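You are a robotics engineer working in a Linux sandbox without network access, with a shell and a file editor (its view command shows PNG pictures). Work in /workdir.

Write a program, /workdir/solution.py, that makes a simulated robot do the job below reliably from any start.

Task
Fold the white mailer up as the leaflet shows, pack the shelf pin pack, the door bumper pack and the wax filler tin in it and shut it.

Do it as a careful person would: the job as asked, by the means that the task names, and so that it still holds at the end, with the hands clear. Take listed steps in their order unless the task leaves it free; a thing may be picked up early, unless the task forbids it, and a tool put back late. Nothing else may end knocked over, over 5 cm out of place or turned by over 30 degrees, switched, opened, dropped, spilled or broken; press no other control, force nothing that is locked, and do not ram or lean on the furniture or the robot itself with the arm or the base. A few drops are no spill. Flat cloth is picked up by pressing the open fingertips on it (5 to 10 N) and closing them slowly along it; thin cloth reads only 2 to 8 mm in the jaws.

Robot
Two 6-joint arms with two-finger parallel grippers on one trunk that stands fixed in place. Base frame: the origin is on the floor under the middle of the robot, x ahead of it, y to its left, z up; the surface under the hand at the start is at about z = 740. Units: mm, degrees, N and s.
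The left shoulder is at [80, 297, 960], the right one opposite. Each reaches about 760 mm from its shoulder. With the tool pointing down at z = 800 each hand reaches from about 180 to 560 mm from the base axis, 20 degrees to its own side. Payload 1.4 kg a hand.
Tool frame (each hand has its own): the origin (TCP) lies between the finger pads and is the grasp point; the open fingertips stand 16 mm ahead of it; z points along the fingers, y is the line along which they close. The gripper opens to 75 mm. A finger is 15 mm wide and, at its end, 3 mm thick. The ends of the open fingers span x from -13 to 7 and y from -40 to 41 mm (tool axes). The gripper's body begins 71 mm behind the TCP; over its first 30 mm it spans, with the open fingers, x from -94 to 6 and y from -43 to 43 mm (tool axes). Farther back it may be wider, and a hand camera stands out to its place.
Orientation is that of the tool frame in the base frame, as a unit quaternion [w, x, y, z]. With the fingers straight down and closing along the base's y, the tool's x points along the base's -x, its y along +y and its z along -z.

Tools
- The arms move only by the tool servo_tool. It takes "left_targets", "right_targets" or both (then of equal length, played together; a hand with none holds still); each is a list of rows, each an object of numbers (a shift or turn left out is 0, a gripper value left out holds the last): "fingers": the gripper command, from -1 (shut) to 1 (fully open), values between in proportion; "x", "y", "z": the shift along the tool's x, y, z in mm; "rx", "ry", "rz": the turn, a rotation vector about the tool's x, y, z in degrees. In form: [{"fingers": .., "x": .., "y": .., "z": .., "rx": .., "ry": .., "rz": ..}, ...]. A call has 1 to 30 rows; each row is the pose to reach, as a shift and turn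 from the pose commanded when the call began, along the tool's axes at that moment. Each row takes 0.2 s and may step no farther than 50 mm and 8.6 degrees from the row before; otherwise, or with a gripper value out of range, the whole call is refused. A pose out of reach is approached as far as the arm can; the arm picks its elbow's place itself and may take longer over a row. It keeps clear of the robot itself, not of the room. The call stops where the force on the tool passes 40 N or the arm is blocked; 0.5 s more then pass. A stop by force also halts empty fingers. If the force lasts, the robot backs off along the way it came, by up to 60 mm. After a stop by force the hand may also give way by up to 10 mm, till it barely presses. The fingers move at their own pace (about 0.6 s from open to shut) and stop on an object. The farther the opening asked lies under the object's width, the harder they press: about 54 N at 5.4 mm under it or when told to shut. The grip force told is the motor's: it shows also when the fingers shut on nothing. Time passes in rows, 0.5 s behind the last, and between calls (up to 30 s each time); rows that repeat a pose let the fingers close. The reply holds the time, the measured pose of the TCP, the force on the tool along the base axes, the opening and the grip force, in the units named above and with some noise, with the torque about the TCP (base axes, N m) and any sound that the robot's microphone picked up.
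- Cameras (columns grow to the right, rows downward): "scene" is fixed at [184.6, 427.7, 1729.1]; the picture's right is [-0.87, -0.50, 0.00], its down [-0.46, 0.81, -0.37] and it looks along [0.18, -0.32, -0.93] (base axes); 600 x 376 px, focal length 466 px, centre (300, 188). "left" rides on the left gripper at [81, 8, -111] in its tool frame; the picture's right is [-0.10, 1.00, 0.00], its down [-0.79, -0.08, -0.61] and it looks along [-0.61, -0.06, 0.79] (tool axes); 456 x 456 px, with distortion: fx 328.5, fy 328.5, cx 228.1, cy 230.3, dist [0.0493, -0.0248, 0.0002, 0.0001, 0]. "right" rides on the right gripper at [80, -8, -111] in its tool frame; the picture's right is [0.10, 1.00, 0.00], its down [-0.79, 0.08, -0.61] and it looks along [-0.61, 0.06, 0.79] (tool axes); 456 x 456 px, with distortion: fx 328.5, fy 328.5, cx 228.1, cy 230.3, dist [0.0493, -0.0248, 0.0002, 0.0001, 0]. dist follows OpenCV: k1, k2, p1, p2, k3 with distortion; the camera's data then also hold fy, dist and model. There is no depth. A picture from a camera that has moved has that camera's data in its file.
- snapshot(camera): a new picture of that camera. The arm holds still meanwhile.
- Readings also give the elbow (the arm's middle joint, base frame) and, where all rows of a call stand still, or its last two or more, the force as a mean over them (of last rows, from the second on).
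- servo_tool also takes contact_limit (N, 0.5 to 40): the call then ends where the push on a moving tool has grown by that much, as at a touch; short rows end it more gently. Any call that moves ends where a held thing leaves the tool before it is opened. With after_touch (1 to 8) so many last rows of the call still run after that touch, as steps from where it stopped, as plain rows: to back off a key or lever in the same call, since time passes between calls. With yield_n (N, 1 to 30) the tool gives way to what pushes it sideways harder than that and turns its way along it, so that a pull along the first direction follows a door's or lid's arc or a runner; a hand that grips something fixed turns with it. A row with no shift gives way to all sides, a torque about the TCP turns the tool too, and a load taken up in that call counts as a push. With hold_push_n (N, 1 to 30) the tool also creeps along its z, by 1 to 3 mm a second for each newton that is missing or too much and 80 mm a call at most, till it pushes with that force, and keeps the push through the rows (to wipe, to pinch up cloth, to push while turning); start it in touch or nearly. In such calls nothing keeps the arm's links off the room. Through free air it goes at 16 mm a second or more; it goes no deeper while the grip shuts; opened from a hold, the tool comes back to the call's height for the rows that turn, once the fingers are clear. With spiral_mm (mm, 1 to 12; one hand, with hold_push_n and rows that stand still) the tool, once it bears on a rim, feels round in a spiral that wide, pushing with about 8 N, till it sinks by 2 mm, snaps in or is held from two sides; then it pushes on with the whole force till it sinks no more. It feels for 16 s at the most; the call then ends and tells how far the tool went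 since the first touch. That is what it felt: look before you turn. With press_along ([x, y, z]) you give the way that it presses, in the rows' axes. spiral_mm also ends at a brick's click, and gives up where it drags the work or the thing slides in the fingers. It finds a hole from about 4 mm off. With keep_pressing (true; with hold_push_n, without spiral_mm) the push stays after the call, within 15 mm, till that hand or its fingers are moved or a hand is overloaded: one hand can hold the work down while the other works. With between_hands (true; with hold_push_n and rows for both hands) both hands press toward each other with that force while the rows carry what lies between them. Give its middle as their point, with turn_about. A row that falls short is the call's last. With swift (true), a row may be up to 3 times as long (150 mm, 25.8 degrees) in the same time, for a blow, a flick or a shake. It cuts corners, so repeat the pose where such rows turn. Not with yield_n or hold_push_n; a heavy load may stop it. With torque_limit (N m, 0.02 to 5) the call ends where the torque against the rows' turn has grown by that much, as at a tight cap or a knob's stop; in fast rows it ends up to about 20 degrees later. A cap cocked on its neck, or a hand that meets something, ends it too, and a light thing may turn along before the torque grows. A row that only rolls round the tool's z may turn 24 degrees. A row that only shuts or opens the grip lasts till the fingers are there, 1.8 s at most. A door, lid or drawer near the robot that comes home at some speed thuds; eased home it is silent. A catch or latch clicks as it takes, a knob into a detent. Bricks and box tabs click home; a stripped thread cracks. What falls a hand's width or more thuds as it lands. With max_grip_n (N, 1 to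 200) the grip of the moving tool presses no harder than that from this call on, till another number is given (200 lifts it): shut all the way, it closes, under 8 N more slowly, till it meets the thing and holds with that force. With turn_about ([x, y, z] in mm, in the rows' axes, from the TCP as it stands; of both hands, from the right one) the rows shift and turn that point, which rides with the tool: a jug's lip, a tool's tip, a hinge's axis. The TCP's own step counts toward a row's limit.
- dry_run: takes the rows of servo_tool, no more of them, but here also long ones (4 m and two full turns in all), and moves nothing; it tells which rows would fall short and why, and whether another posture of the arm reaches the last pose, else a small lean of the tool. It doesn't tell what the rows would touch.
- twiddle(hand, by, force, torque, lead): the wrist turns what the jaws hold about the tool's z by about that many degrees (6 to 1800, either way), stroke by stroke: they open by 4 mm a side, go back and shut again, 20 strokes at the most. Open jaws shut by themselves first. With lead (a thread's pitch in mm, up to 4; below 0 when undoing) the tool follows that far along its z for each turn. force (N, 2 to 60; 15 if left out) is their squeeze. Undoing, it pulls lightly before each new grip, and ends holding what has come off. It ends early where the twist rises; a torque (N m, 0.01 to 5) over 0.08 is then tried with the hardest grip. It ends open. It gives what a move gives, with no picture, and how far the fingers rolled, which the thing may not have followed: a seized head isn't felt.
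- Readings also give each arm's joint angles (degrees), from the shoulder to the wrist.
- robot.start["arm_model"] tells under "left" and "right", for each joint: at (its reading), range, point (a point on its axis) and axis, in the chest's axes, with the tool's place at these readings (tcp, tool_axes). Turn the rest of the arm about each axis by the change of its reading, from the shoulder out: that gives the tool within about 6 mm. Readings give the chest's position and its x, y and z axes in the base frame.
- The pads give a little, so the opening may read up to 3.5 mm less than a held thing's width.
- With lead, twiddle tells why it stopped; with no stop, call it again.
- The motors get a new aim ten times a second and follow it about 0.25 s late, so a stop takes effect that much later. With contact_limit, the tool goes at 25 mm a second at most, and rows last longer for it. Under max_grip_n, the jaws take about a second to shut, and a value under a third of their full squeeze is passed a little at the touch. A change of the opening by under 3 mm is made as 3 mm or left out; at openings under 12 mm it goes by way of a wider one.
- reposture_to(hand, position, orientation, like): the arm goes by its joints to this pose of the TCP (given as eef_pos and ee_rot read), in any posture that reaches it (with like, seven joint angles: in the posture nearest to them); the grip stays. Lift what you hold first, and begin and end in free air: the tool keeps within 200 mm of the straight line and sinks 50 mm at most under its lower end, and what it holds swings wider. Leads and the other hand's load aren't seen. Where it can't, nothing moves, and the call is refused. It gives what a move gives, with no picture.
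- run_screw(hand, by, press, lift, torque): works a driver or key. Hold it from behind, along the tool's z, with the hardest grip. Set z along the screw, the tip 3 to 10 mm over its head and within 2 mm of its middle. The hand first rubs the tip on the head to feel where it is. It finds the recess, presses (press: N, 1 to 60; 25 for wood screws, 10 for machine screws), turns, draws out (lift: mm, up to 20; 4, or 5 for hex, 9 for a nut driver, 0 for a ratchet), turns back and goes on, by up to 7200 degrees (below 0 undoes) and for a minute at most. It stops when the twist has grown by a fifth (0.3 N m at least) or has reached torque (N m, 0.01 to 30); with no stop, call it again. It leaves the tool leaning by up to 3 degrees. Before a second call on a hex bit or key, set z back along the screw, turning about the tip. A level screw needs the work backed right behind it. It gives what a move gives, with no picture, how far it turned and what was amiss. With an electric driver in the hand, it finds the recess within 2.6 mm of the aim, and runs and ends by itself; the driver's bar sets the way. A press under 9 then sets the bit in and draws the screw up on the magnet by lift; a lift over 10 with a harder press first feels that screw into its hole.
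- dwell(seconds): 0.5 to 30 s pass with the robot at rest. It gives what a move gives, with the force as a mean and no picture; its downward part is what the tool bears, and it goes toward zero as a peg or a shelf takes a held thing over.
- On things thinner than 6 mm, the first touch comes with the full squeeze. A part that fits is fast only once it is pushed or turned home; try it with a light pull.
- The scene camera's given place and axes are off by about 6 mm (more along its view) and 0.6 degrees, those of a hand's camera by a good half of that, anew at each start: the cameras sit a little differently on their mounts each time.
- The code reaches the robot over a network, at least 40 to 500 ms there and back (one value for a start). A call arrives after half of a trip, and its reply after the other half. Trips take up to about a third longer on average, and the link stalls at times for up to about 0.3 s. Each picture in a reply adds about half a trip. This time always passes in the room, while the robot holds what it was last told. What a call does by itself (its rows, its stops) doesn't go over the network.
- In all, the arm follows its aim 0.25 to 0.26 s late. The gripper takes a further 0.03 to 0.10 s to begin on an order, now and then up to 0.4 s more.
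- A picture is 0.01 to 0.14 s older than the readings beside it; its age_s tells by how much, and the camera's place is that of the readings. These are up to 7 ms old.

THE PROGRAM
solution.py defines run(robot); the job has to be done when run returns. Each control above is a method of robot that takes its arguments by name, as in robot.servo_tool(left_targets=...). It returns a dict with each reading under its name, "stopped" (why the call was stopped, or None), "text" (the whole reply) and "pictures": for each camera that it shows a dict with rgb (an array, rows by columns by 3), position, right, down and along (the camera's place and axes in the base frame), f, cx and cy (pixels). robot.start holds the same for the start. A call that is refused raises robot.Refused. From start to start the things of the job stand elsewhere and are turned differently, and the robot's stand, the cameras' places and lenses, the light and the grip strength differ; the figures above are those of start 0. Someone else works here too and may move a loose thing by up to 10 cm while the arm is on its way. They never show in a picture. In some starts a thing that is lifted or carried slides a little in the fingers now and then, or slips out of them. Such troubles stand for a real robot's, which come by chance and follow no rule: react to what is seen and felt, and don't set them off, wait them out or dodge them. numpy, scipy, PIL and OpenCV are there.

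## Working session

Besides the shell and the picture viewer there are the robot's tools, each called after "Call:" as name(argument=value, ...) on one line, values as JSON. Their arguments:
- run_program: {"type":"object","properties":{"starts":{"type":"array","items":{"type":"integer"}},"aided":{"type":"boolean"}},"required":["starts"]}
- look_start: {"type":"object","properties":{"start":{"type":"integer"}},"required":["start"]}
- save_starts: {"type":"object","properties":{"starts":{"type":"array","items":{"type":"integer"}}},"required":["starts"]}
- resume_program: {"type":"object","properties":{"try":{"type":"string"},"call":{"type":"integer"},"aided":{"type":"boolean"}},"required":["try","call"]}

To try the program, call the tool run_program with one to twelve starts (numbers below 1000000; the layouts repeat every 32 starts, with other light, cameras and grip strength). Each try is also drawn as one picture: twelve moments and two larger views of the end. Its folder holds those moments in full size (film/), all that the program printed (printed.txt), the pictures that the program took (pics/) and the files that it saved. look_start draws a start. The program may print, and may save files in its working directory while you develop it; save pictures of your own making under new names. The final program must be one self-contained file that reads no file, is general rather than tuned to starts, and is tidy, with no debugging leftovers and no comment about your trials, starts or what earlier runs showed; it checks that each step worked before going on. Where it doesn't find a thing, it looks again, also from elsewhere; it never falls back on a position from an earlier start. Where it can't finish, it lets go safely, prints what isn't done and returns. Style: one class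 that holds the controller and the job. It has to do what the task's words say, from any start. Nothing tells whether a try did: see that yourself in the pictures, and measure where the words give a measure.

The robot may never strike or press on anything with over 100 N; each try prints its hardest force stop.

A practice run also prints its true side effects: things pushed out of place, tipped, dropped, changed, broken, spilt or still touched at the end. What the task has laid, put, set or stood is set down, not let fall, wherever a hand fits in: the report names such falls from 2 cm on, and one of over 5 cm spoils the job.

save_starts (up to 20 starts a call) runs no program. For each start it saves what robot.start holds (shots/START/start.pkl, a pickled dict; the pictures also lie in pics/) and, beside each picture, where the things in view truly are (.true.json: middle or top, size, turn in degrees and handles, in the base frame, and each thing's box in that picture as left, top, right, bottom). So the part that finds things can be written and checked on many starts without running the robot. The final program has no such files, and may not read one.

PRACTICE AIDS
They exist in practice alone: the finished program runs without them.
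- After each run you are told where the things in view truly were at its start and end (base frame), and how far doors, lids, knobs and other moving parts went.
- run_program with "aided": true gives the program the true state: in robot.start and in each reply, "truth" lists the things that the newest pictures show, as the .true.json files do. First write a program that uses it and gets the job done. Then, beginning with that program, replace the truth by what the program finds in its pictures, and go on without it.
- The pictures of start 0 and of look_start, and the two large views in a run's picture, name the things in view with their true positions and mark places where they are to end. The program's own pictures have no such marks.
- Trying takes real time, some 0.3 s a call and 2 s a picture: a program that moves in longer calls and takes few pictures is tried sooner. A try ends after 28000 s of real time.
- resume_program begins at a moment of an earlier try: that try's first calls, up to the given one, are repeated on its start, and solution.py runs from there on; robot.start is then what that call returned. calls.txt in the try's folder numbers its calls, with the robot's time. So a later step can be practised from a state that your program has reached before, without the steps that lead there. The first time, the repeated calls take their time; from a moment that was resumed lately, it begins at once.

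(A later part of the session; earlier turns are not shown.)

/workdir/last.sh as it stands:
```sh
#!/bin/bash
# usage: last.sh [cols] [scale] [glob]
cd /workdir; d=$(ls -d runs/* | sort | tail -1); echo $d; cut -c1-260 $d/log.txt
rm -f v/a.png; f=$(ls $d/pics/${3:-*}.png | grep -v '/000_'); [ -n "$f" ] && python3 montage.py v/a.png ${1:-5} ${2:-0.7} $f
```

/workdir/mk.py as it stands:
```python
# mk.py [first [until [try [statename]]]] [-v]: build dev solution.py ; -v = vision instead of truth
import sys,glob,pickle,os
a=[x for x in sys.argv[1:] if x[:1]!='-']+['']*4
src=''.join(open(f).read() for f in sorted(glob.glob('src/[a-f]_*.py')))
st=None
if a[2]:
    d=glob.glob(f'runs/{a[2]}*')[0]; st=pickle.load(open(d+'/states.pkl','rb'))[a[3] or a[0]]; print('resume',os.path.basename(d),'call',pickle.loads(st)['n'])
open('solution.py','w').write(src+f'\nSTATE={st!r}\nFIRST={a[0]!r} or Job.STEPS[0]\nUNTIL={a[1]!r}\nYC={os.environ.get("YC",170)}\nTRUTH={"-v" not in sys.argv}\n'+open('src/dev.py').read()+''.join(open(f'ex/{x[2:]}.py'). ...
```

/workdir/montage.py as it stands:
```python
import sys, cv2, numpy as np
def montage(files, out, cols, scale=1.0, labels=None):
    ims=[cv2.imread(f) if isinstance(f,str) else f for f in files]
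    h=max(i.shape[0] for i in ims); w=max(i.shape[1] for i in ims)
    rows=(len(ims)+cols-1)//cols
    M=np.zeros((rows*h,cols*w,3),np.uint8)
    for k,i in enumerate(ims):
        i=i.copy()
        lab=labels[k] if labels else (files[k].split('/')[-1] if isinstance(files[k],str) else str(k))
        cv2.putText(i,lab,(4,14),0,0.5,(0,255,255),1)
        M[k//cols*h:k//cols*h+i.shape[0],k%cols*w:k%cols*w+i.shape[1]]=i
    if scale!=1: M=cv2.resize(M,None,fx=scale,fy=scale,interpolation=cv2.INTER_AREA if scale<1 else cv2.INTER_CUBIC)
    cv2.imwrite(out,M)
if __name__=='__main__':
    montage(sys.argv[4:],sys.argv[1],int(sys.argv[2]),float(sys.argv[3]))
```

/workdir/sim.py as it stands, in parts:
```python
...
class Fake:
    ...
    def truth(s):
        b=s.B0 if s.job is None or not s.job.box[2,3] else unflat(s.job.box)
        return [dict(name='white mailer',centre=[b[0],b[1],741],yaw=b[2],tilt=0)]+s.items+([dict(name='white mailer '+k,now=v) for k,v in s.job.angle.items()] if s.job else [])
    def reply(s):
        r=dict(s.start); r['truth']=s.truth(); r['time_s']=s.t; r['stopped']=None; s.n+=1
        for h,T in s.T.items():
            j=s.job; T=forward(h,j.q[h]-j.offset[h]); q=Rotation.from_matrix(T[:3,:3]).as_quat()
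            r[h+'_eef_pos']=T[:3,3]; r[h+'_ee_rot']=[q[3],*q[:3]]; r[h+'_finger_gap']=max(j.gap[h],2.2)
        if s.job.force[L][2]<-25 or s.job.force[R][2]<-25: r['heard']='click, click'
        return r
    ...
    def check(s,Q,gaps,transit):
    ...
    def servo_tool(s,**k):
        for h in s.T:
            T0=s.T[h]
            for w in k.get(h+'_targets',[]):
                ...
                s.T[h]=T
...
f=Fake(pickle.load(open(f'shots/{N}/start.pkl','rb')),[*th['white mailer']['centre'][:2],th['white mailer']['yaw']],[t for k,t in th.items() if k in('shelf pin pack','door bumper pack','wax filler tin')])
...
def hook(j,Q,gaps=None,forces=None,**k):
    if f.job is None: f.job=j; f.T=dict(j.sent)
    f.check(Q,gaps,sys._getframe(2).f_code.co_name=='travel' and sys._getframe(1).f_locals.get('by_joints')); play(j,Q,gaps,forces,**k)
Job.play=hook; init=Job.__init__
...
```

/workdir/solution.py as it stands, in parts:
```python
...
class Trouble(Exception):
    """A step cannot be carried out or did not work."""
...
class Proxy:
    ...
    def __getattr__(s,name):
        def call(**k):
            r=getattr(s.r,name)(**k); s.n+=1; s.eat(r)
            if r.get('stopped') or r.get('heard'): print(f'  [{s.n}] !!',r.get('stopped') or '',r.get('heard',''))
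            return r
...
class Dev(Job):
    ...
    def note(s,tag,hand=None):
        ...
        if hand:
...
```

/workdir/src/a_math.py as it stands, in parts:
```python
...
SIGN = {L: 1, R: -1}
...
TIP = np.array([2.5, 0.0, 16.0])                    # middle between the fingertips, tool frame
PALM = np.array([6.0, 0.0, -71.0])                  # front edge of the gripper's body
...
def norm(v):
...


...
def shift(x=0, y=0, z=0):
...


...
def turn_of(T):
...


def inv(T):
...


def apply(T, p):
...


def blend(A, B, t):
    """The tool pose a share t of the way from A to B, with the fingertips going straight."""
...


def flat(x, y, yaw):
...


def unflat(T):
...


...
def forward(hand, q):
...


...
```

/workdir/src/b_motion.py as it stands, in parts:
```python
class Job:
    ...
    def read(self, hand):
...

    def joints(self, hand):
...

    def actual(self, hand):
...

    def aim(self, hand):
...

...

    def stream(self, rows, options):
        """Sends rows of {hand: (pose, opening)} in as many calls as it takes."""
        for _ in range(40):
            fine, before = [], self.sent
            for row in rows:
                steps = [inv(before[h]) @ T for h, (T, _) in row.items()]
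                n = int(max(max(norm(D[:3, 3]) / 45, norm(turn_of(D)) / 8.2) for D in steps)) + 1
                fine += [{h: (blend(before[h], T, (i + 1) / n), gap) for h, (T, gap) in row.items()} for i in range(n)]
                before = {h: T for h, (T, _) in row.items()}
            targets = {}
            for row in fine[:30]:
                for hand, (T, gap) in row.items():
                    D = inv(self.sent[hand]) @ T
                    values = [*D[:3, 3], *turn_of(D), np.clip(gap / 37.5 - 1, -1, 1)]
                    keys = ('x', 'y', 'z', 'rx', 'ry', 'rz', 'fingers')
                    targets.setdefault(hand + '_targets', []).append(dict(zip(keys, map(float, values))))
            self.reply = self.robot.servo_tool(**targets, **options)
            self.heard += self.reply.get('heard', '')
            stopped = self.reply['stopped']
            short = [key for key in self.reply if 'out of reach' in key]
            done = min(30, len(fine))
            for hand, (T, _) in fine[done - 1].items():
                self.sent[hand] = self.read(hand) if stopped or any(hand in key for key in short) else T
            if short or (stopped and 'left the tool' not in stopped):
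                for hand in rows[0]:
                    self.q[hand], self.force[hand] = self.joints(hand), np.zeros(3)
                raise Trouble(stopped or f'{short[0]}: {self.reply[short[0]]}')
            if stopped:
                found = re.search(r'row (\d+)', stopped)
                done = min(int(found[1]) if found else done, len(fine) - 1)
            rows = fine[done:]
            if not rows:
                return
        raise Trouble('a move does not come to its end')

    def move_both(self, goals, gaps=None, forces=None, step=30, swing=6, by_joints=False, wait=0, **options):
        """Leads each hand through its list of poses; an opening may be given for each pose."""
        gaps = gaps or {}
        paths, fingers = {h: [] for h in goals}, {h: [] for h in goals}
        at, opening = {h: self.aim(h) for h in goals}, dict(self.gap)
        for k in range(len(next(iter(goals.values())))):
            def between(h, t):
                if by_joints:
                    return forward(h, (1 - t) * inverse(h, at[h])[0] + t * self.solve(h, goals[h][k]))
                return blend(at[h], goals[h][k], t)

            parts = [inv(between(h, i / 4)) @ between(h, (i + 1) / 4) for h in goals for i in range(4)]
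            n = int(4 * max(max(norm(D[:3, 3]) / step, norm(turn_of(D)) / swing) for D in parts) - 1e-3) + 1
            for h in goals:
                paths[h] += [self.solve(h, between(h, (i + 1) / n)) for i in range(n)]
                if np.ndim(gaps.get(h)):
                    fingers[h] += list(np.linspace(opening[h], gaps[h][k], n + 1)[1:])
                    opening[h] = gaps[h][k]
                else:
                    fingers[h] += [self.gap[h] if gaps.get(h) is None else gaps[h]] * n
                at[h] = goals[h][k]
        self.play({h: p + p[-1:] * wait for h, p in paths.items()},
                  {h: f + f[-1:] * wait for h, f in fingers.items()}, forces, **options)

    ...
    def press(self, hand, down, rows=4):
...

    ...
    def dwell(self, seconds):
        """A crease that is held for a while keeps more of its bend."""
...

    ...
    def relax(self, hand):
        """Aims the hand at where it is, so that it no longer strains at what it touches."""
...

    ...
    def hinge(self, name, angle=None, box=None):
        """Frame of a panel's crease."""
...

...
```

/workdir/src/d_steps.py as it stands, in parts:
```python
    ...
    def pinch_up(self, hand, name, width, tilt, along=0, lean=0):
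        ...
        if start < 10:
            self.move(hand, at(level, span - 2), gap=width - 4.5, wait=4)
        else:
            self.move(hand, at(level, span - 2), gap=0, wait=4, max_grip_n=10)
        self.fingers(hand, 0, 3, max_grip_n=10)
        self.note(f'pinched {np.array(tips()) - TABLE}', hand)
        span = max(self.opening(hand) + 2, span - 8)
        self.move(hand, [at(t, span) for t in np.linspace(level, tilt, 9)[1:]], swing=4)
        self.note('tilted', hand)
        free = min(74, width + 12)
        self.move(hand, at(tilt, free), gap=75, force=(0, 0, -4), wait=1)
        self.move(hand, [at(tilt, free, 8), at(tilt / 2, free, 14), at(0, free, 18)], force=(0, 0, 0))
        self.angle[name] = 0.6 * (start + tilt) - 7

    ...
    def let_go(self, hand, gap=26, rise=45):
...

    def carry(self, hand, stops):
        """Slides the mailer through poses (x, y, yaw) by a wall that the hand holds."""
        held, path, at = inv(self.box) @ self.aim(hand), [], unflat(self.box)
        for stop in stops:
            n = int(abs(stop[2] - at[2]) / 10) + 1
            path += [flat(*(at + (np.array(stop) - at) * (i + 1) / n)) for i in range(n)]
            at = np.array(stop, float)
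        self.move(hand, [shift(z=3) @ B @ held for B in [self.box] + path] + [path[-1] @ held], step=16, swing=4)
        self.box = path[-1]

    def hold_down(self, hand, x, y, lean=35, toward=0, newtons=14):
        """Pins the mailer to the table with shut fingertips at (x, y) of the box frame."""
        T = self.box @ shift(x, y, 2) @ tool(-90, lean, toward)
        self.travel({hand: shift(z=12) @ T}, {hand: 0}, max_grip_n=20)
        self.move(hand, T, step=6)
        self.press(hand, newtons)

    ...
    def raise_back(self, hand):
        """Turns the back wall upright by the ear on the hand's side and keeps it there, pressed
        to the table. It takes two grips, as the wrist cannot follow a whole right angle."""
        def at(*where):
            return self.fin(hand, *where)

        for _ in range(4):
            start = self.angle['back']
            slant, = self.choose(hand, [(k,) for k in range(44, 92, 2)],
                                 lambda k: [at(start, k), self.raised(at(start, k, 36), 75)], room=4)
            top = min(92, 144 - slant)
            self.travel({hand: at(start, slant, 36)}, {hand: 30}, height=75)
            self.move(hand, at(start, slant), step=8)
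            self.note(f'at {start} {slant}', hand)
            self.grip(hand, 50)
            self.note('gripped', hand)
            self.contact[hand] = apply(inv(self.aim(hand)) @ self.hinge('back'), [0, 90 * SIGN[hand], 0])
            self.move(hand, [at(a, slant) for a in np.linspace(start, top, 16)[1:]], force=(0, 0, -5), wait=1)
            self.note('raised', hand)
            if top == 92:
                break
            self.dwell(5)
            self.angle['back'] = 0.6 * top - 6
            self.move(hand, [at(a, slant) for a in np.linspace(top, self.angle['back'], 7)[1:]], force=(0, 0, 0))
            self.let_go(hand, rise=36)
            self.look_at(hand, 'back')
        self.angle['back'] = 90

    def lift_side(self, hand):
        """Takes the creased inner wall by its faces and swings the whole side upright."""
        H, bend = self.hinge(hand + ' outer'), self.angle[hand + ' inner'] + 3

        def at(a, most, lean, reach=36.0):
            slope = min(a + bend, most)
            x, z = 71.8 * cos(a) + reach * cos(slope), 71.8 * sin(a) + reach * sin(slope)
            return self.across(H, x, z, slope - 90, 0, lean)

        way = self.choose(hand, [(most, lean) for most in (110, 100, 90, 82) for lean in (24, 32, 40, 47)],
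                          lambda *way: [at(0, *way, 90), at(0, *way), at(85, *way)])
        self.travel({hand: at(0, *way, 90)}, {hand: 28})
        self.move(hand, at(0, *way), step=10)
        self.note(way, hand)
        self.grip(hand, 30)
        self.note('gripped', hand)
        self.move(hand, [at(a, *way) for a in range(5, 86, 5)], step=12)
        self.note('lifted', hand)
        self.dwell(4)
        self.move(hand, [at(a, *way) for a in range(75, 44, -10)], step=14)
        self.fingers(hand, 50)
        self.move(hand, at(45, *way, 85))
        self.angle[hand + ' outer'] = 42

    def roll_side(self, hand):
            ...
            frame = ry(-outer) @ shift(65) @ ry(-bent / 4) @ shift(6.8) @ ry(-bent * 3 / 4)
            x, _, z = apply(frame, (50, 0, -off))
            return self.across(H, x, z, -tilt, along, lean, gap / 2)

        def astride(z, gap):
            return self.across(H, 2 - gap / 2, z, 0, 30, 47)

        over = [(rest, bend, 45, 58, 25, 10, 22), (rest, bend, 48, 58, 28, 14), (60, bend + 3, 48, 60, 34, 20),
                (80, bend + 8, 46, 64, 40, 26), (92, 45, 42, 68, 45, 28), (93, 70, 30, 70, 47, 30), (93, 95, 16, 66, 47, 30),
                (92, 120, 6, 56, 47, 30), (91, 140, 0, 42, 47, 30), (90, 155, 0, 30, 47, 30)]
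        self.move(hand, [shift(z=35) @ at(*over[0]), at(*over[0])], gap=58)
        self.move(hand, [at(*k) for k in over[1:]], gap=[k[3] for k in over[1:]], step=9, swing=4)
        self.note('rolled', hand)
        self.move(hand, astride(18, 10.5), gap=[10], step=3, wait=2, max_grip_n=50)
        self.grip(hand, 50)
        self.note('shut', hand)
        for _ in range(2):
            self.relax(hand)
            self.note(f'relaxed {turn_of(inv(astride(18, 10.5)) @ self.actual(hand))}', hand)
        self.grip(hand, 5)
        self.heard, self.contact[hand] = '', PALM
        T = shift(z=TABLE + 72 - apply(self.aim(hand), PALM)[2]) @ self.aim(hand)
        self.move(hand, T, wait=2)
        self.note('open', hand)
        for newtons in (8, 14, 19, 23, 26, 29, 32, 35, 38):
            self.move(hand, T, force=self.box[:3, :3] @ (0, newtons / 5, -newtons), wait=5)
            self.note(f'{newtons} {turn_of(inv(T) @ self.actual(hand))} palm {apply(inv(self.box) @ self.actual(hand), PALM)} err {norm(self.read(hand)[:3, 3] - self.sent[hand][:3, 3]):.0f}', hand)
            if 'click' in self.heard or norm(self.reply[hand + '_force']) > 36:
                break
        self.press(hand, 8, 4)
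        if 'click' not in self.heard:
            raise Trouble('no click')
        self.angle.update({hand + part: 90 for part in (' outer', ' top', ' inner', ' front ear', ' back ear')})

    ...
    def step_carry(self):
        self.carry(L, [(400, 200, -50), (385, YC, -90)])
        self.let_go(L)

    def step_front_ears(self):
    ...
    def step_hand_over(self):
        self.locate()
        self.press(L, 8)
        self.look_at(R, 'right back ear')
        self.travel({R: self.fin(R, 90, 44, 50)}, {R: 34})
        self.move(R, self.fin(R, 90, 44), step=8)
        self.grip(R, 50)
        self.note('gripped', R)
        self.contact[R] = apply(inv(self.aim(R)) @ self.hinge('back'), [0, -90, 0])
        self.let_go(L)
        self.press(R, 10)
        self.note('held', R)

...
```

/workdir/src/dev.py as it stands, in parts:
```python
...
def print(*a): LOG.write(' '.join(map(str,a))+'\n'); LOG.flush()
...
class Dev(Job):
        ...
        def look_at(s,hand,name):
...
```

Call:
resume_program(try="038_start18", call=251, aided=true)

```text
start 18: the program ran to its end; ended at 637 s after 30 calls; force stops 0; side effects: wj mailer left side is still touched; wj mailer left inner is still touched; picture: runs/040_start18/film.png
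truly, at the start (base frame, mm): white mailer middle [444.0, 116.0, 741.0], turned -90.0 degrees; shelf pin pack middle [561.0, -162.0, 749.0], turned 156.0 degrees; white mailer inside top [448.0, 116.0, 743.0], turned -90.0 degrees; door bumper pack middle [611.0, -77.0, 748.0], turned -87.0 degrees; wax filler tin middle [370.0, -177.0, 749.0], turned -148.0 degrees; white mailer front wall middle [351.0, 116.0, 741.0], turned to 0.0 degrees (shut 90.0, open 0.0); white mailer left front ear middle [352.0, 234.0, 741.0], turned to -0.0 degrees (shut 90.0, open 0.0); white mailer right front ear middle [351.0, -1.0, 741.0], turned to -0.0 degrees (shut 90.0, open 0.0); white mailer right inner wall middle [443.0, -81.0, 741.0], turned to 0.0 degrees (shut 90.0, open 0.0); white mailer right wall top middle [443.0, -46.0, 741.0], turned to 0.0 degrees (shut 90.0, open 0.0); white mailer right outer wall middle [444.0, -10.0, 741.0], turned to 0.0 degrees (shut 90.0, open 0.0); white mailer left outer wall middle [445.0, 242.0, 741.0], turned to 0.0 degrees (shut 90.0, open 0.0); white mailer left wall top middle [445.0, 278.0, 741.0], turned to 0.0 degrees (shut 90.0, open 0.0); black liner middle [500.0, -235.0, 747.0], turned 0.0 degrees; white mailer left inner wall middle [446.0, 313.0, 741.0], turned to 0.0 degrees (shut 90.0, open 0.0); white mailer back wall middle [539.0, 115.0, 741.0], turned to -0.0 degrees (shut 90.0, open 0.0)
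truly, at the end (base frame, mm): white mailer middle [380.0, 193.0, 742.0], turned -89.0 degrees; shelf pin pack middle [561.0, -162.0, 749.0], turned 156.0 degrees; white mailer inside top [384.0, 193.0, 743.0], turned -89.0 degrees; door bumper pack middle [611.0, -77.0, 748.0], turned -87.0 degrees; wax filler tin middle [370.0, -177.0, 749.0], turned -148.0 degrees; white mailer left back ear middle [414.0, 283.0, 773.0], turned to 89.6 degrees (shut 90.0, open 0.0); white mailer left inner wall middle [379.0, 280.0, 776.0], turned to 100.2 degrees (shut 90.0, open 0.0); white mailer left outer wall middle [379.0, 286.0, 774.0], turned to 89.7 degrees (shut 90.0, open 0.0); white mailer left wall top middle [379.0, 283.0, 807.0], turned to 80.1 degrees (shut 90.0, open 0.0); white mailer left front ear middle [345.0, 283.0, 773.0], turned to 89.6 degrees (shut 90.0, open 0.0); white mailer right inner wall middle [382.0, -2.0, 755.0], turned to 22.9 degrees (shut 90.0, open 0.0); white mailer back wall middle [442.0, 194.0, 774.0], turned to 88.9 degrees (shut 90.0, open 0.0); white mailer left lid wing middle [445.0, 300.0, 867.0], turned to -1.4 degrees (shut 90.0, open 0.0); white mailer right wall top middle [382.0, 31.0, 742.0], turned to 0.2 degrees (shut 90.0, open 0.0); white mailer front wall middle [318.0, 192.0, 774.0], turned to 89.1 degrees (shut 90.0, open 0.0); white mailer lid middle [446.0, 194.0, 866.0], turned to -1.5 degrees (shut 90.0, open 0.0)
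truly, parts that move: white mailer front wall turns from 90 (shut) to 0 (open) degrees: 0 at the start, 0 to 89.1 on the way, 89.1 at the end; white mailer left front ear turns from 90 (shut) to 0 (open) degrees: -0 at the start, -0 to 90.1 on the way, 89.6 at the end; white mailer right front ear turns from 90 (shut) to 0 (open) degrees: -0 at the start, -0 to 91.2 on the way, 91.2 at the end; white mailer right inner wall turns from 90 (shut) to 0 (open) degrees: 0 at the start, 0 to 22.9 on the way, 22.9 at the end; white mailer right wall top turns from 90 (shut) to 0 (open) degrees: 0 at the start, 0 to 0.2 on the way, 0.2 at the end; white mailer right outer wall turns from 90 (shut) to 0 (open) degrees: 0 at the start, 0 to 0.3 on the way, 0.3 at the end; white mailer left outer wall turns from 90 (shut) to 0 (open) degrees: 0 at the start, 0 to 90.5 on the way, 89.7 at the end; white mailer left wall top turns from 90 (shut) to 0 (open) degrees: 0 at the start, 0 to 80.1 on the way, 80.1 at the end
```

```bash
cd /workdir; ./last.sh 4 0.8 '2[6-9]*'
```

```text
runs/040_start18
== left_roll [251] t=578
[252] look left outer (model 42)  B(374, 193, -87, 0)
[253] look left inner (model 22) 
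[256] rolled l [-79  37  34] e[2 7 7] F[1 1 3] g29.2/1 B(374, 193, -88, 0) lfe:90 lo:90 lt:10 li:138 lbe:90
  [257] !! stopped in row 6 (left hand): the held thing left the tool; the commanded pose is now the measured one 
[259] shut l [-89  41  30] e[ 1 11 11] F[1 0 3] g8.1/40 B(377, 194, -88, 0) lt:57 li:123
[260] relaxed [ 0.7 -3.7  0.4] l [-89  42  31] e[0 1 1] F[ 0 -1  0] g8.1/40
[261] relaxed [ 0.7 -3.7  0.5] l [-88  42  31] e[0 0 0] F[0 1 0] g8.1/39
[263] open l [-87  50  30] e[ 2  8 11] F[-1 -3  6] g8.9/8 B(381, 194, -91, 0) lt:59 li:120 rbe:88
[264] 8 [ 0.4 -2.7  0.4] palm [-88.1 -21.3  76. ] err 42 l [-86  51  27] e[2 9 7] F[ 0 -1  8] g9.2/5 B(382, 194, -91, 0)
[265] 14 [ 0.4 -2.3  0.3] palm [-88.2 -21.7  73.3] err 58 l [-86  50  24] e[2 8 4] F[ 0 -2 10] g9.2/6 lt:61 li:119
[266] 19 [ 0.5 -1.9  0.3] palm [-88.5 -22.7  72.5] err 72 l [-87  49  22] e[2 7 3] F[ 0 -1 14] g9.2/5
[267] 23 [ 0.5 -1.9  0.3] palm [-88.3 -23.1  71.8] err 84 l [-86  48  22] e[2 7 2] F[ 1 -1 17] g9.2/6 lt:63 li:117
[268] 26 [ 0.4 -1.6  0.2] palm [-88.  -23.9  71.3] err 92 l [-86  47  21] e[2 5 1] F[ 3 -1 18] g9.2/6
[269] 29 [ 0.5 -1.6  0.2] palm [-87.8 -23.1  71.6] err 100 l [-86  48  21] e[3 6 2] F[ 1 -3 19] g9.2/6 lt:65 li:115
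[270] 32 [ 0.4 -1.5  0.2] palm [-88.1 -24.6  70.2] err 97 l [-86  46  20] e[2 5 0] F[ 1 -2 23] g9.2/6 lt:70 li:110
[271] 35 [ 0.2 -1.7  0.2] palm [-88.1 -25.5  68.9] err 95 l [-87  46  19] e[ 2  4 -1] F[ 2 -3 24] g9.2/6 lt:76 li:104
[272] 38 [ 0.3 -1.9  0.1] palm [-88.4 -26.   67.7] err 95 l [-87  45  18] e[ 2  4 -2] F[ 2 -4 24] g9.2/7 lt:80 li:100
  [273] !!  click, click
== right_lift [276] t=630
[277] locate  B(380, 193, -90, 0)
[278] look right inner (model 23) 
  File stream:298 < play:269 < move_both:328 < travel:389 < lift_side:583 < step_right_lift:725 < run:865
Trouble('right hand out of reach, approached as far as the arm can: row 13 (row 13: joint 4 at its end (1 is at the shoulder); short by 12.0 mm and 1.0 degrees)')
[281] last  B(380, 193, -89, 0) back:89 rw:-1ls: cannot access 'runs/040_start18/pics/2[6-9]*.png': No such file or directory
```

```bash
cd /workdir
python3 mk.py right_lift '' 040; cat > /tmp/dbg.py <<'E'
import re
src=open('/workdir/sim.py').read().replace("    f.check(Q,gaps,","    if f.n<6 and R in Q: print(f.n,*[f'{(q-j.offset[R]).round()} {apply(forward(R,q),TIP).round()}' for q in Q[R][::2]],sep='\\n')\n    f.check(Q,gaps,")
exec(src)
E
python3 /tmp/dbg.py | head -40
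```

```text
resume 040_start18 call 276
0
[ 61.  42.  86.  26. 128.  53.] [380. 104. 822.]
1
[ 57.  39.  91.  20. 121.  54.] [394.  95. 821.]
[ 48.  36. 104.   2. 107.  56.] [416.  73. 797.]
[ 40.  34. 117. -16.  93.  58.] [426.  43. 792.]
[ 31.  31. 131. -34.  79.  60.] [421.   7. 802.]
[ 23.  29. 144. -52.  64.  62.] [398. -33. 825.]
[ 18.  36. 149. -69.  57.  63.] [382. -52. 811.]
2
[ 20.  47. 147. -77.  59.  64.] [380. -45. 777.]
[ 23.  49. 145. -79.  62.  66.] [380. -29. 769.]
[ 26.  52. 143. -79.  64.  67.] [380. -12. 761.]
3
[ 27.  53. 141. -80.  66.  68.] [380.  -4. 757.]
[ 27.  53. 141. -80.  66.  68.] [380.  -4. 757.]
4
[ 29.  46. 142. -69.  69.  64.] [380.  -3. 766.]
[ 33.  33. 140. -48.  77.  59.] [380.   3. 784.]
[ 37.  26. 134. -28.  85.  55.] [380.  12. 800.]
[ 42.  23. 125. -10.  94.  53.] [380.  23. 814.]
[ 47.  25. 113.   7. 103.  52.] [380.  37. 826.]
[ 51.  31.  98.  24. 111.  52.] [380.  53. 836.]
[ 55.  40.  80.  41. 118.  53.] [380.  70. 843.]
[ 58.  52.  57.  60. 123.  55.] [380.  87. 846.]
[ 59.  56.  50.  65. 123.  56.] [380. 100. 848.]
right_lift   clear 42; room 8; table 10 (lift_side:584 ); panel 7 (carry:512 l left inner body);
right_roll   clear 41; room 35; table 21; panel 1 (roll_side:613 r right inner body);
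ok calls 32 time 52
```

```bash
cd /workdir; python3 - <<'E'
import pickle
s=pickle.load(open('shots/18/start.pkl','rb'))
for j in s['arm_model']['right']['joints'] if 'joints' in s['arm_model']['right'] else s['arm_model']['right']: print(j)
E
sed -i "s/b=s.B0 if s.job is None or not s.job.box\[2,3\] else unflat(s.job.box)/b=s.B0 if s.job is None or not s.job.box[2,3] else unflat(s.job.box)\n        if G['STATE'] and s.n<2: b=pickle.loads(G['STATE'])['B']/" sim.py;  python3 /tmp/dbg.py | head -22
```

```text
at
range
point
axis
slides
tcp
tool_axes
0
[ 61.  42.  86.  26. 128.  53.] [380. 104. 822.]
1
[ 57.  39.  91.  20. 121.  54.] [394.  95. 821.]
[ 48.  36. 104.   2. 107.  56.] [416.  73. 797.]
[ 40.  34. 117. -16.  93.  58.] [426.  43. 792.]
[ 31.  31. 131. -34.  79.  60.] [421.   7. 802.]
[ 23.  29. 144. -52.  64.  62.] [398. -33. 825.]
[ 18.  36. 149. -69.  57.  63.] [382. -52. 811.]
2
[ 20.  47. 147. -77.  59.  64.] [380. -45. 777.]
[ 23.  49. 145. -79.  62.  66.] [380. -29. 769.]
[ 26.  52. 143. -79.  64.  67.] [380. -12. 761.]
3
[ 27.  53. 141. -80.  66.  68.] [380.  -4. 757.]
[ 27.  53. 141. -80.  66.  68.] [380.  -4. 757.]
4
[ 29.  46. 142. -69.  69.  64.] [380.  -3. 766.]
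[ 33.  33. 140. -48.  77.  59.] [380.   3. 784.]
[ 37.  26. 134. -28.  85.  55.] [380.  12. 800.]
[ 42.  23. 125. -10.  94.  53.] [380.  23. 814.]
[ 47.  25. 113.   7. 103.  52.] [380.  37. 826.]
```

```bash
cd /workdir; python3 - <<'E'
import pickle
s=pickle.load(open('shots/18/start.pkl','rb'))
for h in ('left','right'): print(s['arm_model'][h]['range'],s['arm_model'][h]['at'],s['arm_model'][h]['slides'])
E
sed -n 385,390p runs/040*/solution.py; grep -ih "out of reach" runs/*/log.txt | cut -c1-250
```

```text
[[-148.0, 173.0], [-88.0, 118.0], [0.0, 0.0], [2.0, 175.0], [-88.0, 88.0], [2.0, 178.0], [-118.0, 118.0]] [30.12, 14.32, 0.0, 94.93, 70.72, 89.47, 29.94] [False, False, False, False, False, False, False]
[[-148.0, 173.0], [-88.0, 118.0], [0.0, 0.0], [2.0, 175.0], [-88.0, 88.0], [2.0, 178.0], [-118.0, 118.0]] [30.88, 15.4, 0.0, 93.55, 70.85, 89.61, 30.6] [False, False, False, False, False, False, False]
        over = {h: self.solve(h, stops[h][0]) for h in goals}
        room = [clearance({**self.q, **{h: (1 - t) * self.q[h] + t * over[h] for h in goals}}) for t in np.linspace(0, 1, 15)]
        if min(room) < min(room[0], room[-1], 8) - 3:
            stops = {h: [self.aside(h)] + stops[h] for h in goals}
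        self.move_both(stops, gaps, step=42, swing=8, by_joints=True, **options)

left hand out of reach, approached as far as the arm can: row 4 (row 4: joint 4 at its end (1 is at the shoulder); short by 24.0 mm and 0.0 degrees)
!! 3 {'left hand out of reach, approached as far as the arm can': "row 4 (row 4: the arm would meet the robot's body; short by 5.0 mm and 0.0 degrees)"}
!! 148 {'left hand out of reach, approached as far as the arm can': 'row 1 (row 1: the arm would meet the other arm; short by 9.0 mm and 1.0 degrees)'}
<run_path>.Trouble: left hand out of reach, approached as far as the arm can: row 4 (row 4: the arm would meet the robot's body; short by 4.0 mm and 1.0 degrees)
Trouble('right hand out of reach, approached as far as the arm can: row 13 (row 13: joint 4 at its end (1 is at the shoulder); short by 12.0 mm and 1.0 degrees)')
```

View /workdir/runs/040_start18/film.png

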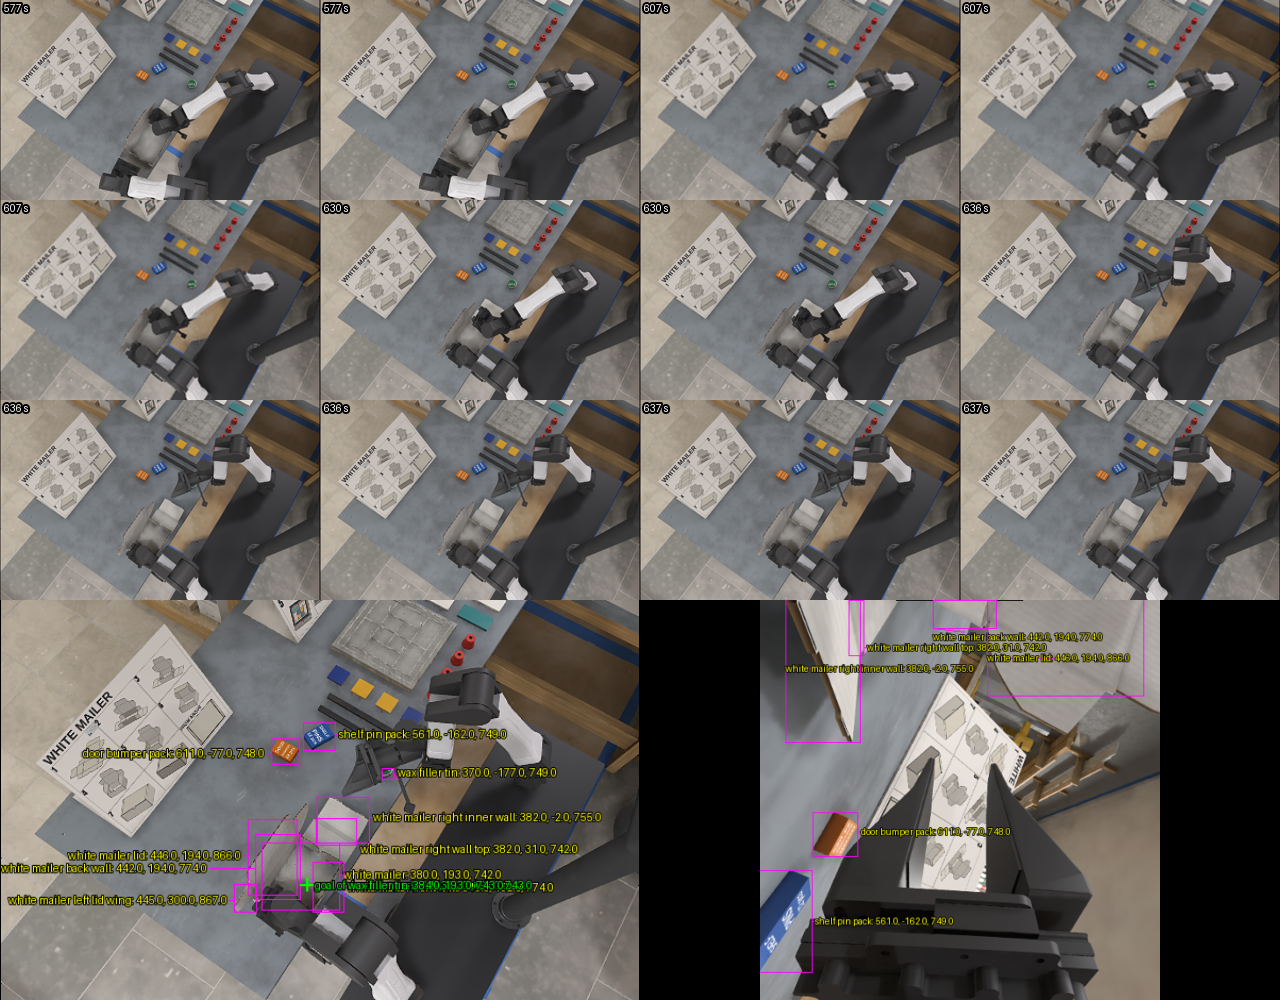

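```bash
cd /workdir; python3 - <<'E'
s=open('src/d_steps.py').read()
s=s.replace("""        self.note('rolled', hand)
""","""        self.note('rolled', hand)
        self.note('other', R if hand == L else L)
""").replace("""        self.note('shut', hand)
""","""        self.note('shut', hand)
        self.note('other', R if hand == L else L)
        raise Trouble('x')
""")
open('/tmp/d_test.py','w').write(s)
E
cp src/d_steps.py /tmp/d_keep.py; cp /tmp/d_test.py src/d_steps.py; python3 mk.py left_roll '' 038; cp /tmp/d_keep.py src/d_steps.py
sed -i "s/if r.get('stopped') or r.get('heard'): print(f'  \[{s.n}\] !!',r.get('stopped') or '',r.get('heard',''))/if r.get('stopped'): print(r['text'])/" solution.py
```

```text
resume 038_start18 call 251
```

Call:
resume_program(try="038_start18", call=251, aided=true)

```text
start 18: the program ran to its end; ended at 596 s after 8 calls; force stops 0; side effects: wj mailer right back ear is still touched; wj mailer left side is still touched; wj mailer left inner is still touched; picture: runs/041_start18/film.png
truly, at the start (base frame, mm): white mailer middle [444.0, 116.0, 741.0], turned -90.0 degrees; shelf pin pack middle [561.0, -162.0, 749.0], turned 156.0 degrees; white mailer inside top [448.0, 116.0, 743.0], turned -90.0 degrees; door bumper pack middle [611.0, -77.0, 748.0], turned -87.0 degrees; wax filler tin middle [370.0, -177.0, 749.0], turned -148.0 degrees; white mailer front wall middle [351.0, 116.0, 741.0], turned to 0.0 degrees (shut 90.0, open 0.0); white mailer left front ear middle [352.0, 234.0, 741.0], turned to -0.0 degrees (shut 90.0, open 0.0); white mailer right front ear middle [351.0, -1.0, 741.0], turned to -0.0 degrees (shut 90.0, open 0.0); white mailer right inner wall middle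 [443.0, -81.0, 741.0], turned to 0.0 degrees (shut 90.0, open 0.0); white mailer right wall top middle [443.0, -46.0, 741.0], turned to 0.0 degrees (shut 90.0, open 0.0); white mailer right outer wall middle [444.0, -10.0, 741.0], turned to 0.0 degrees (shut 90.0, open 0.0); white mailer left outer wall middle [445.0, 242.0, 741.0], turned to 0.0 degrees (shut 90.0, open 0.0); white mailer left wall top middle [445.0, 278.0, 741.0], turned to 0.0 degrees (shut 90.0, open 0.0); black liner middle [500.0, -235.0, 747.0], turned 0.0 degrees; white mailer left inner wall middle [446.0, 313.0, 741.0], turned to 0.0 degrees (shut 90.0, open 0.0); white mailer back wall middle [539.0, 115.0, 741.0], turned to -0.0 degrees (shut 90.0, open 0.0)
truly, at the end (base frame, mm): white mailer middle [376.0, 194.0, 741.0], turned -88.0 degrees; shelf pin pack middle [561.0, -162.0, 749.0], turned 156.0 degrees; white mailer inside top [380.0, 194.0, 743.0], turned -88.0 degrees; door bumper pack middle [611.0, -77.0, 748.0], turned -87.0 degrees; wax filler tin middle [370.0, -177.0, 749.0], turned -148.0 degrees; white mailer right back ear middle [412.0, 105.0, 772.0], turned to 90.1 degrees (shut 90.0, open 0.0); white mailer left back ear middle [407.0, 284.0, 772.0], turned to 89.9 degrees (shut 90.0, open 0.0); white mailer left inner wall middle [374.0, 281.0, 778.0], turned to 122.2 degrees (shut 90.0, open 0.0); white mailer left outer wall middle [373.0, 287.0, 774.0], turned to 90.5 degrees (shut 90.0, open 0.0); white mailer left wall top middle [374.0, 283.0, 808.0], turned to 57.2 degrees (shut 90.0, open 0.0); white mailer right front ear middle [344.0, 103.0, 773.0], turned to 91.2 degrees (shut 90.0, open 0.0); white mailer right outer wall middle [379.0, 68.0,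 742.0], turned to 0.3 degrees (shut 90.0, open 0.0); white mailer left front ear middle [339.0, 283.0, 773.0], turned to 89.9 degrees (shut 90.0, open 0.0); white mailer right wall top middle [380.0, 32.0, 742.0], turned to 0.2 degrees (shut 90.0, open 0.0); white mailer left lid wing middle [434.0, 301.0, 867.0], turned to -1.4 degrees (shut 90.0, open 0.0); white mailer right lid wing middle [439.0, 89.0, 867.0], turned to 0.4 degrees (shut 90.0, open 0.0)
truly, parts that move: white mailer front wall turns from 90 (shut) to 0 (open) degrees: 0 at the start, 0 to 89.1 on the way, 89.1 at the end; white mailer left front ear turns from 90 (shut) to 0 (open) degrees: -0 at the start, -0 to 90.1 on the way, 89.9 at the end; white mailer right front ear turns from 90 (shut) to 0 (open) degrees: -0 at the start, -0 to 91.2 on the way, 91.2 at the end; white mailer right inner wall turns from 90 (shut) to 0 (open) degrees: 0 at the start, 0 to 22.9 on the way, 22.9 at the end; white mailer right wall top turns from 90 (shut) to 0 (open) degrees: 0 at the start, 0 to 0.2 on the way, 0.2 at the end; white mailer right outer wall turns from 90 (shut) to 0 (open) degrees: 0 at the start, 0 to 0.3 on the way, 0.3 at the end; white mailer left outer wall turns from 90 (shut) to 0 (open) degrees: 0 at the start, 0 to 90.5 on the way, 90.5 at the end; white mailer left wall top turns from 90 (shut) to 0 (open) degrees: 0 at the start, 0 to 57.2 on the way, 57.2 at the end
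```

```bash
cd /workdir; ./last.sh 4 0.8 '2[6-9]*' | cut -c1-200 | grep -v "^truth\|elbow\|chest"
```

```text
runs/041_start18
== left_roll [251] t=578
[252] look left outer (model 42)  B(374, 193, -87, 0)
[253] look left inner (model 22) 
[256] rolled l [-79  37  34] e[2 7 7] F[1 1 3] g29.2/1 B(374, 193, -88, 0) lfe:90 lo:90 lt:10 li:138 lbe:90
[256] other r [91 35 28] e[ 0  2 -4] F[ 0 -1 11] g2.2/53
[258] shut l [-89  40  31] e[ 1 10 11] F[0 0 2] g8.1/38 B(376, 194, -88, 0) lt:57 li:123
[258] other r [91 34 28] e[ 1  2 -4] F[ 2 -2 12] g2.2/53
  File roll_side:620 < step_left_roll:721 < run:868
Trouble('x')
[259] last ls: cannot access 'runs/041_start18/pics/2[6-9]*.png': No such file or directory
```

```bash
cd /workdir; cat > solution.py <<'E'
def run(robot):
    f=open('log.txt','w'); r=robot.start
    f.write(r['text'][:900]+'\n'+str([k for k in r if k not in('pictures','truth')])+'\n')
    r=robot.dwell(seconds=1); f.write(str((r['right_force'],r['right_eef_pos']))+'\n'); f.close()
E
```

```text
(no output)
```

Call:
resume_program(try="040_start18", call=257)

```text
start 18: the program ran to its end; ended at 596 s after 1 calls; force stops 0; side effects: wj mailer right back ear is still touched; wj mailer left side is still touched; wj mailer left inner is still touched; picture: runs/042_start18/film.png
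truly, at the start (base frame, mm): white mailer middle [444.0, 116.0, 741.0], turned -90.0 degrees; shelf pin pack middle [561.0, -162.0, 749.0], turned 156.0 degrees; white mailer inside top [448.0, 116.0, 743.0], turned -90.0 degrees; door bumper pack middle [611.0, -77.0, 748.0], turned -87.0 degrees; wax filler tin middle [370.0, -177.0, 749.0], turned -148.0 degrees; white mailer front wall middle [351.0, 116.0, 741.0], turned to 0.0 degrees (shut 90.0, open 0.0); white mailer left front ear middle [352.0, 234.0, 741.0], turned to -0.0 degrees (shut 90.0, open 0.0); white mailer right front ear middle [351.0, -1.0, 741.0], turned to -0.0 degrees (shut 90.0, open 0.0); white mailer right inner wall middle [443.0, -81.0, 741.0], turned to 0.0 degrees (shut 90.0, open 0.0); white mailer right wall top middle [443.0, -46.0, 741.0], turned to 0.0 degrees (shut 90.0, open 0.0); white mailer right outer wall middle [444.0, -10.0, 741.0], turned to 0.0 degrees (shut 90.0, open 0.0); white mailer left outer wall middle [445.0, 242.0, 741.0], turned to 0.0 degrees (shut 90.0, open 0.0); white mailer left wall top middle [445.0, 278.0, 741.0], turned to 0.0 degrees (shut 90.0, open 0.0); black liner middle [500.0, -235.0, 747.0], turned 0.0 degrees; white mailer left inner wall middle [446.0, 313.0, 741.0], turned to 0.0 degrees (shut 90.0, open 0.0); white mailer back wall middle [539.0, 115.0, 741.0], turned to -0.0 degrees (shut 90.0, open 0.0)
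truly, at the end (base frame, mm): white mailer middle [378.0, 193.0, 742.0], turned -88.0 degrees; shelf pin pack middle [561.0, -162.0, 749.0], turned 156.0 degrees; white mailer inside top [382.0, 194.0, 744.0], turned -88.0 degrees; door bumper pack middle [611.0, -77.0, 748.0], turned -87.0 degrees; wax filler tin middle [370.0, -177.0, 749.0], turned -148.0 degrees; white mailer left back ear middle [409.0, 284.0, 773.0], turned to 90.1 degrees (shut 90.0, open 0.0); white mailer right back ear middle [414.0, 105.0, 773.0], turned to 90.5 degrees (shut 90.0, open 0.0); white mailer left inner wall middle [375.0, 279.0, 779.0], turned to 123.2 degrees (shut 90.0, open 0.0); white mailer left outer wall middle [375.0, 286.0, 775.0], turned to 90.4 degrees (shut 90.0, open 0.0); white mailer left wall top middle [375.0, 283.0, 809.0], turned to 52.7 degrees (shut 90.0, open 0.0); white mailer right front ear middle [346.0, 103.0, 773.0], turned to 91.2 degrees (shut 90.0, open 0.0); white mailer right outer wall middle [382.0, 68.0, 742.0], turned to 0.3 degrees (shut 90.0, open 0.0); white mailer left front ear middle [341.0, 282.0, 774.0], turned to 90.1 degrees (shut 90.0, open 0.0); white mailer right wall top middle [383.0, 32.0, 743.0], turned to 0.2 degrees (shut 90.0, open 0.0); white mailer left lid wing middle [435.0, 301.0, 869.0], turned to -1.4 degrees (shut 90.0, open 0.0); white mailer right lid wing middle [441.0, 89.0, 869.0], turned to 0.4 degrees (shut 90.0, open 0.0)
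truly, parts that move: white mailer front wall turns from 90 (shut) to 0 (open) degrees: 0 at the start, 0 to 89.1 on the way, 89.1 at the end; white mailer left front ear turns from 90 (shut) to 0 (open) degrees: -0 at the start, -0 to 90.1 on the way, 90.1 at the end; white mailer right front ear turns from 90 (shut) to 0 (open) degrees: -0 at the start, -0 to 91.2 on the way, 91.2 at the end; white mailer right inner wall turns from 90 (shut) to 0 (open) degrees: 0 at the start, 0 to 22.9 on the way, 22.9 at the end; white mailer right wall top turns from 90 (shut) to 0 (open) degrees: 0 at the start, 0 to 0.2 on the way, 0.2 at the end; white mailer right outer wall turns from 90 (shut) to 0 (open) degrees: 0 at the start, 0 to 0.3 on the way, 0.3 at the end; white mailer left outer wall turns from 90 (shut) to 0 (open) degrees: 0 at the start, 0 to 90.4 on the way, 90.4 at the end; white mailer left wall top turns from 90 (shut) to 0 (open) degrees: 0 at the start, 0 to 52.7 on the way, 52.7 at the end
```

```bash
cd /workdir; cat runs/042*/log.txt | cut -c1-700
```

```text
time_s: 593.6
left_eef_pos: [403.0, 284.3, 784.9]
left_ee_rot: [0.429, 0.022, 0.903, 0.028]
left_force: [0.3, -0.2, 0.0]
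left_mean force: [-1.39, -0.45, 6.44]
left_torque: [0.01, -0.02, -0.01]
left_finger_gap: 10.7
left_grip_force: 6.3
left_joint angles: [5.6, 18.9, 0.0, 156.3, -45.9, 96.2, 0.0]
left_elbow: [165.1, 290.1, 1209.9]
right_eef_pos: [407.5, 105.2, 787.7]
right_ee_rot: [0.389, 0.013, 0.921, 0.007]
right_force: [0.6, 1.4, -0.1]
right_mean force: [-1.43, -1.38, 11.13]
right_torque: [0.0, -0.11, -0.04]
right_finger_gap: 2.2
right_grip_force: 52.7
right_joint angles: [57.3, 51.0, 0.0, 82.8, 17.1, 127.0, 49.0]
right_elbow: [182.0, -110.0, 1126.0]
left joints allow a turn about the tool's z of: [120.0, -120.0]
chest position: [0.1, -0.1, 960.1]
chest axes: [[1.0, 0.0, 0.0], [0.0, 1.0, 0.0], [0.0, 0.0, 1.0]]
stopped in row 6 (left hand): the held thing left the tool; the commanded po
['stopped', 'text', 'time_s', 'left_eef_pos', 'left_ee_rot', 'left_force', 'left_mean force', 'left_torque', 'left_finger_gap', 'left_grip_force', 'left_joint angles', 'left_elbow', 'right_eef_pos', 'right_ee_rot', 'right_force', 'right_mean force', 'right_torque', 'right_finger_gap', 'right_grip_force', 'right_joint angles', 'right_elbow', "left joints allow a turn about the tool's z of", 'chest position', 'chest axes', 'stopped in row 6 (left hand)', 'arm_model']
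([-0.4, 0.1, 0.7], [407.0, 105.2, 787.3])
```

```bash
cd /workdir
python3 - <<'E'
s=open('src/b_motion.py').read()
a=s.index("    def stream(self"); b=s.index("    def move_both(self")
s=s[:a]+'''    def stream(self, rows, options):
        """Sends rows of {hand: (pose, opening)} in as many calls as it takes. A stop makes both
        hands forget their aims; after a harmless one they take them up again."""
        idle = {h: (self.sent[h], self.gap[h]) for h in SIGN if h not in rows[0]}
        for _ in range(40):
            fine, before = [], self.sent
            for row in rows:
                steps = [inv(before[h]) @ T for h, (T, _) in row.items()]
                n = int(max(max(norm(D[:3, 3]) / 45, norm(turn_of(D)) / 8.2) for D in steps)) + 1
                fine += [{h: (blend(before[h], T, (i + 1) / n), gap) for h, (T, gap) in row.items()} for i in range(n)]
                before = {h: T for h, (T, _) in row.items()}
            targets = {}
            for row in fine[:30]:
                for hand, (T, gap) in row.items():
                    D = inv(self.sent[hand]) @ T
                    values = dict(zip(('x', 'y', 'z', 'rx', 'ry', 'rz'), map(float, [*D[:3, 3], *turn_of(D)])))
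                    if hand not in idle:
                        values['fingers'] = float(np.clip(gap / 37.5 - 1, -1, 1))
                    targets.setdefault(hand + '_targets', []).append(values)
            self.reply = self.robot.servo_tool(**targets, **options)
            self.heard += self.reply.get('heard', '')
            stopped = self.reply['stopped']
            short = [key for key in self.reply if 'out of reach' in key]
            done = min(30, len(fine))
            self.sent.update({hand: T for hand, (T, _) in fine[done - 1].items()})
            lost = [hand for hand in SIGN if stopped or any(hand in key for key in short)]
            self.sent.update({hand: self.read(hand) for hand in lost})
            if short or (stopped and 'left the tool' not in stopped):
                for hand in lost:
                    self.q[hand], self.force[hand] = self.joints(hand), np.zeros(3)
                raise Trouble(stopped or f'{short[0]}: {self.reply[short[0]]}')
            rows = fine[done:]
            if stopped:
                found = re.search(r'row (\\d+)', stopped)
                rows = [{**idle, **row} for row in fine[min(int(found[1]) if found else done, len(fine) - 1):]]
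                options = {key: value for key, value in options.items() if key != 'max_grip_n'}
            if not rows:
                return
        raise Trouble('a move does not come to its end')

'''+s[b:]
open('src/b_motion.py','w').write(s)

s=open('src/d_steps.py').read()
a=s.index("    def carry(self"); b=s.index("    def hold_down(self")
s=s[:a]+'''    def carry(self, hands, stops):
        """Slides the mailer through poses (x, y, yaw) by what the hands hold of it."""
        held, path, at = {h: inv(self.box) @ self.aim(h) for h in hands}, [self.box], unflat(self.box)
        for stop in stops:
            n = int(abs(stop[2] - at[2]) / 10) + 1
            path += [flat(*(at + (np.array(stop) - at) * (i + 1) / n)) for i in range(n)]
            at = np.array(stop, float)
        self.move_both({h: [shift(z=3) @ B @ held[h] for B in path] + [path[-1] @ held[h]] for h in hands},
                       forces={h: (0, 0, 0) for h in hands}, step=16, swing=4)
        self.box = path[-1]

'''+s[b:]
s=s.replace("self.carry(L, [","self.carry([L], [")
s=s.replace("47, 30)","47, 24)").replace("z, 0, 30, 47)","z, 0, 24, 47)").replace("45, 28), (93, 70","45, 24), (93, 70").replace("40, 26), (92, 45","40, 23), (92, 45")
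s=s.replace("gap=[k[3] for k in over[1:]], step=9, swing=4)","gap=[k[3] for k in over[1:]], step=9, swing=4)")
s=s.replace("astride(18, 10.5), gap=[10], step=3, wait=2, max_grip_n=50)","astride(16, 10.5), gap=[10], step=3, wait=2, force=(0, 0, -3), max_grip_n=50)")
s=s.replace("""        for _ in range(2):
            self.relax(hand)
            self.note(f'relaxed {turn_of(inv(astride(18, 10.5)) @ self.actual(hand))}', hand)
""","""        self.relax(hand)
        self.relax(hand)
        self.note(f'relaxed {turn_of(inv(astride(18, 10.5)) @ self.actual(hand))}', hand)
""")
s=s.replace("(8, 14, 19, 23, 26, 29, 32, 35, 38)","(12, 20, 25, 29, 32, 35, 38, 41)")
s=s.replace("""{turn_of(inv(T) @ self.actual(hand))} palm {apply(inv(self.box) @ self.actual(hand), PALM)} err""","err")
s=s.replace("H, bend = self.hinge(hand + ' outer'), self.angle[hand + ' inner'] + 3\n\n        def at(a, most","H, bend = self.hinge(hand + ' outer'), max(self.angle[hand + ' inner'] + 3, 34)\n\n        def at(a, most")
s=s.replace("[1:]], force=(0, 0, -5), wait=1)\n            self.note('raised'","[1:]], force=(0, 0, -1), wait=1)\n            self.note('raised'")
s=s.replace("self.press(L, 8)\n        self.look_at(R, 'right back ear')","self.press(L, 5)\n        self.look_at(R, 'right back ear')")
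s=s.replace("""        self.let_go(L)
        self.press(R, 10)""","""        self.carry([L, R], [(412, self.box[1, 3], -90)])
        self.press(R, 10)
        self.let_go(L)""")
s=s.replace("self.carry([L], [(385, 120, -90)])","self.carry([L], [(385, 120, -90)])\n        self.press(L, 10)")
s=s.replace("""        self.note('tilted', hand)
""","""        self.note('tilted', hand)
        self.dwell(3)
""")
open('src/d_steps.py','w').write(s)
E
python3 mk.py back '' 038; python3 sim.py
```

```text
resume 038_start18 call 212
back         clear 78; room 8; table 27; panel 10;
hand_over    clear 42; room 20; table 28; panel 0 (carry:518 r right wing body);
left_lift    clear 38; room 18; table 30; panel 7 (lift_side:595 l tuck body);
left_roll    clear 44; room 27; table 21; panel 1 (roll_side:620 l left inner body);
right_lift   clear 39; room 8; table 1 (lift_side:591 ); panel 5 (press:341 l left outer body);
right_roll   clear 35; room 35; table 21; panel 1 (roll_side:620 r right inner body);
ok calls 92 time 150
```

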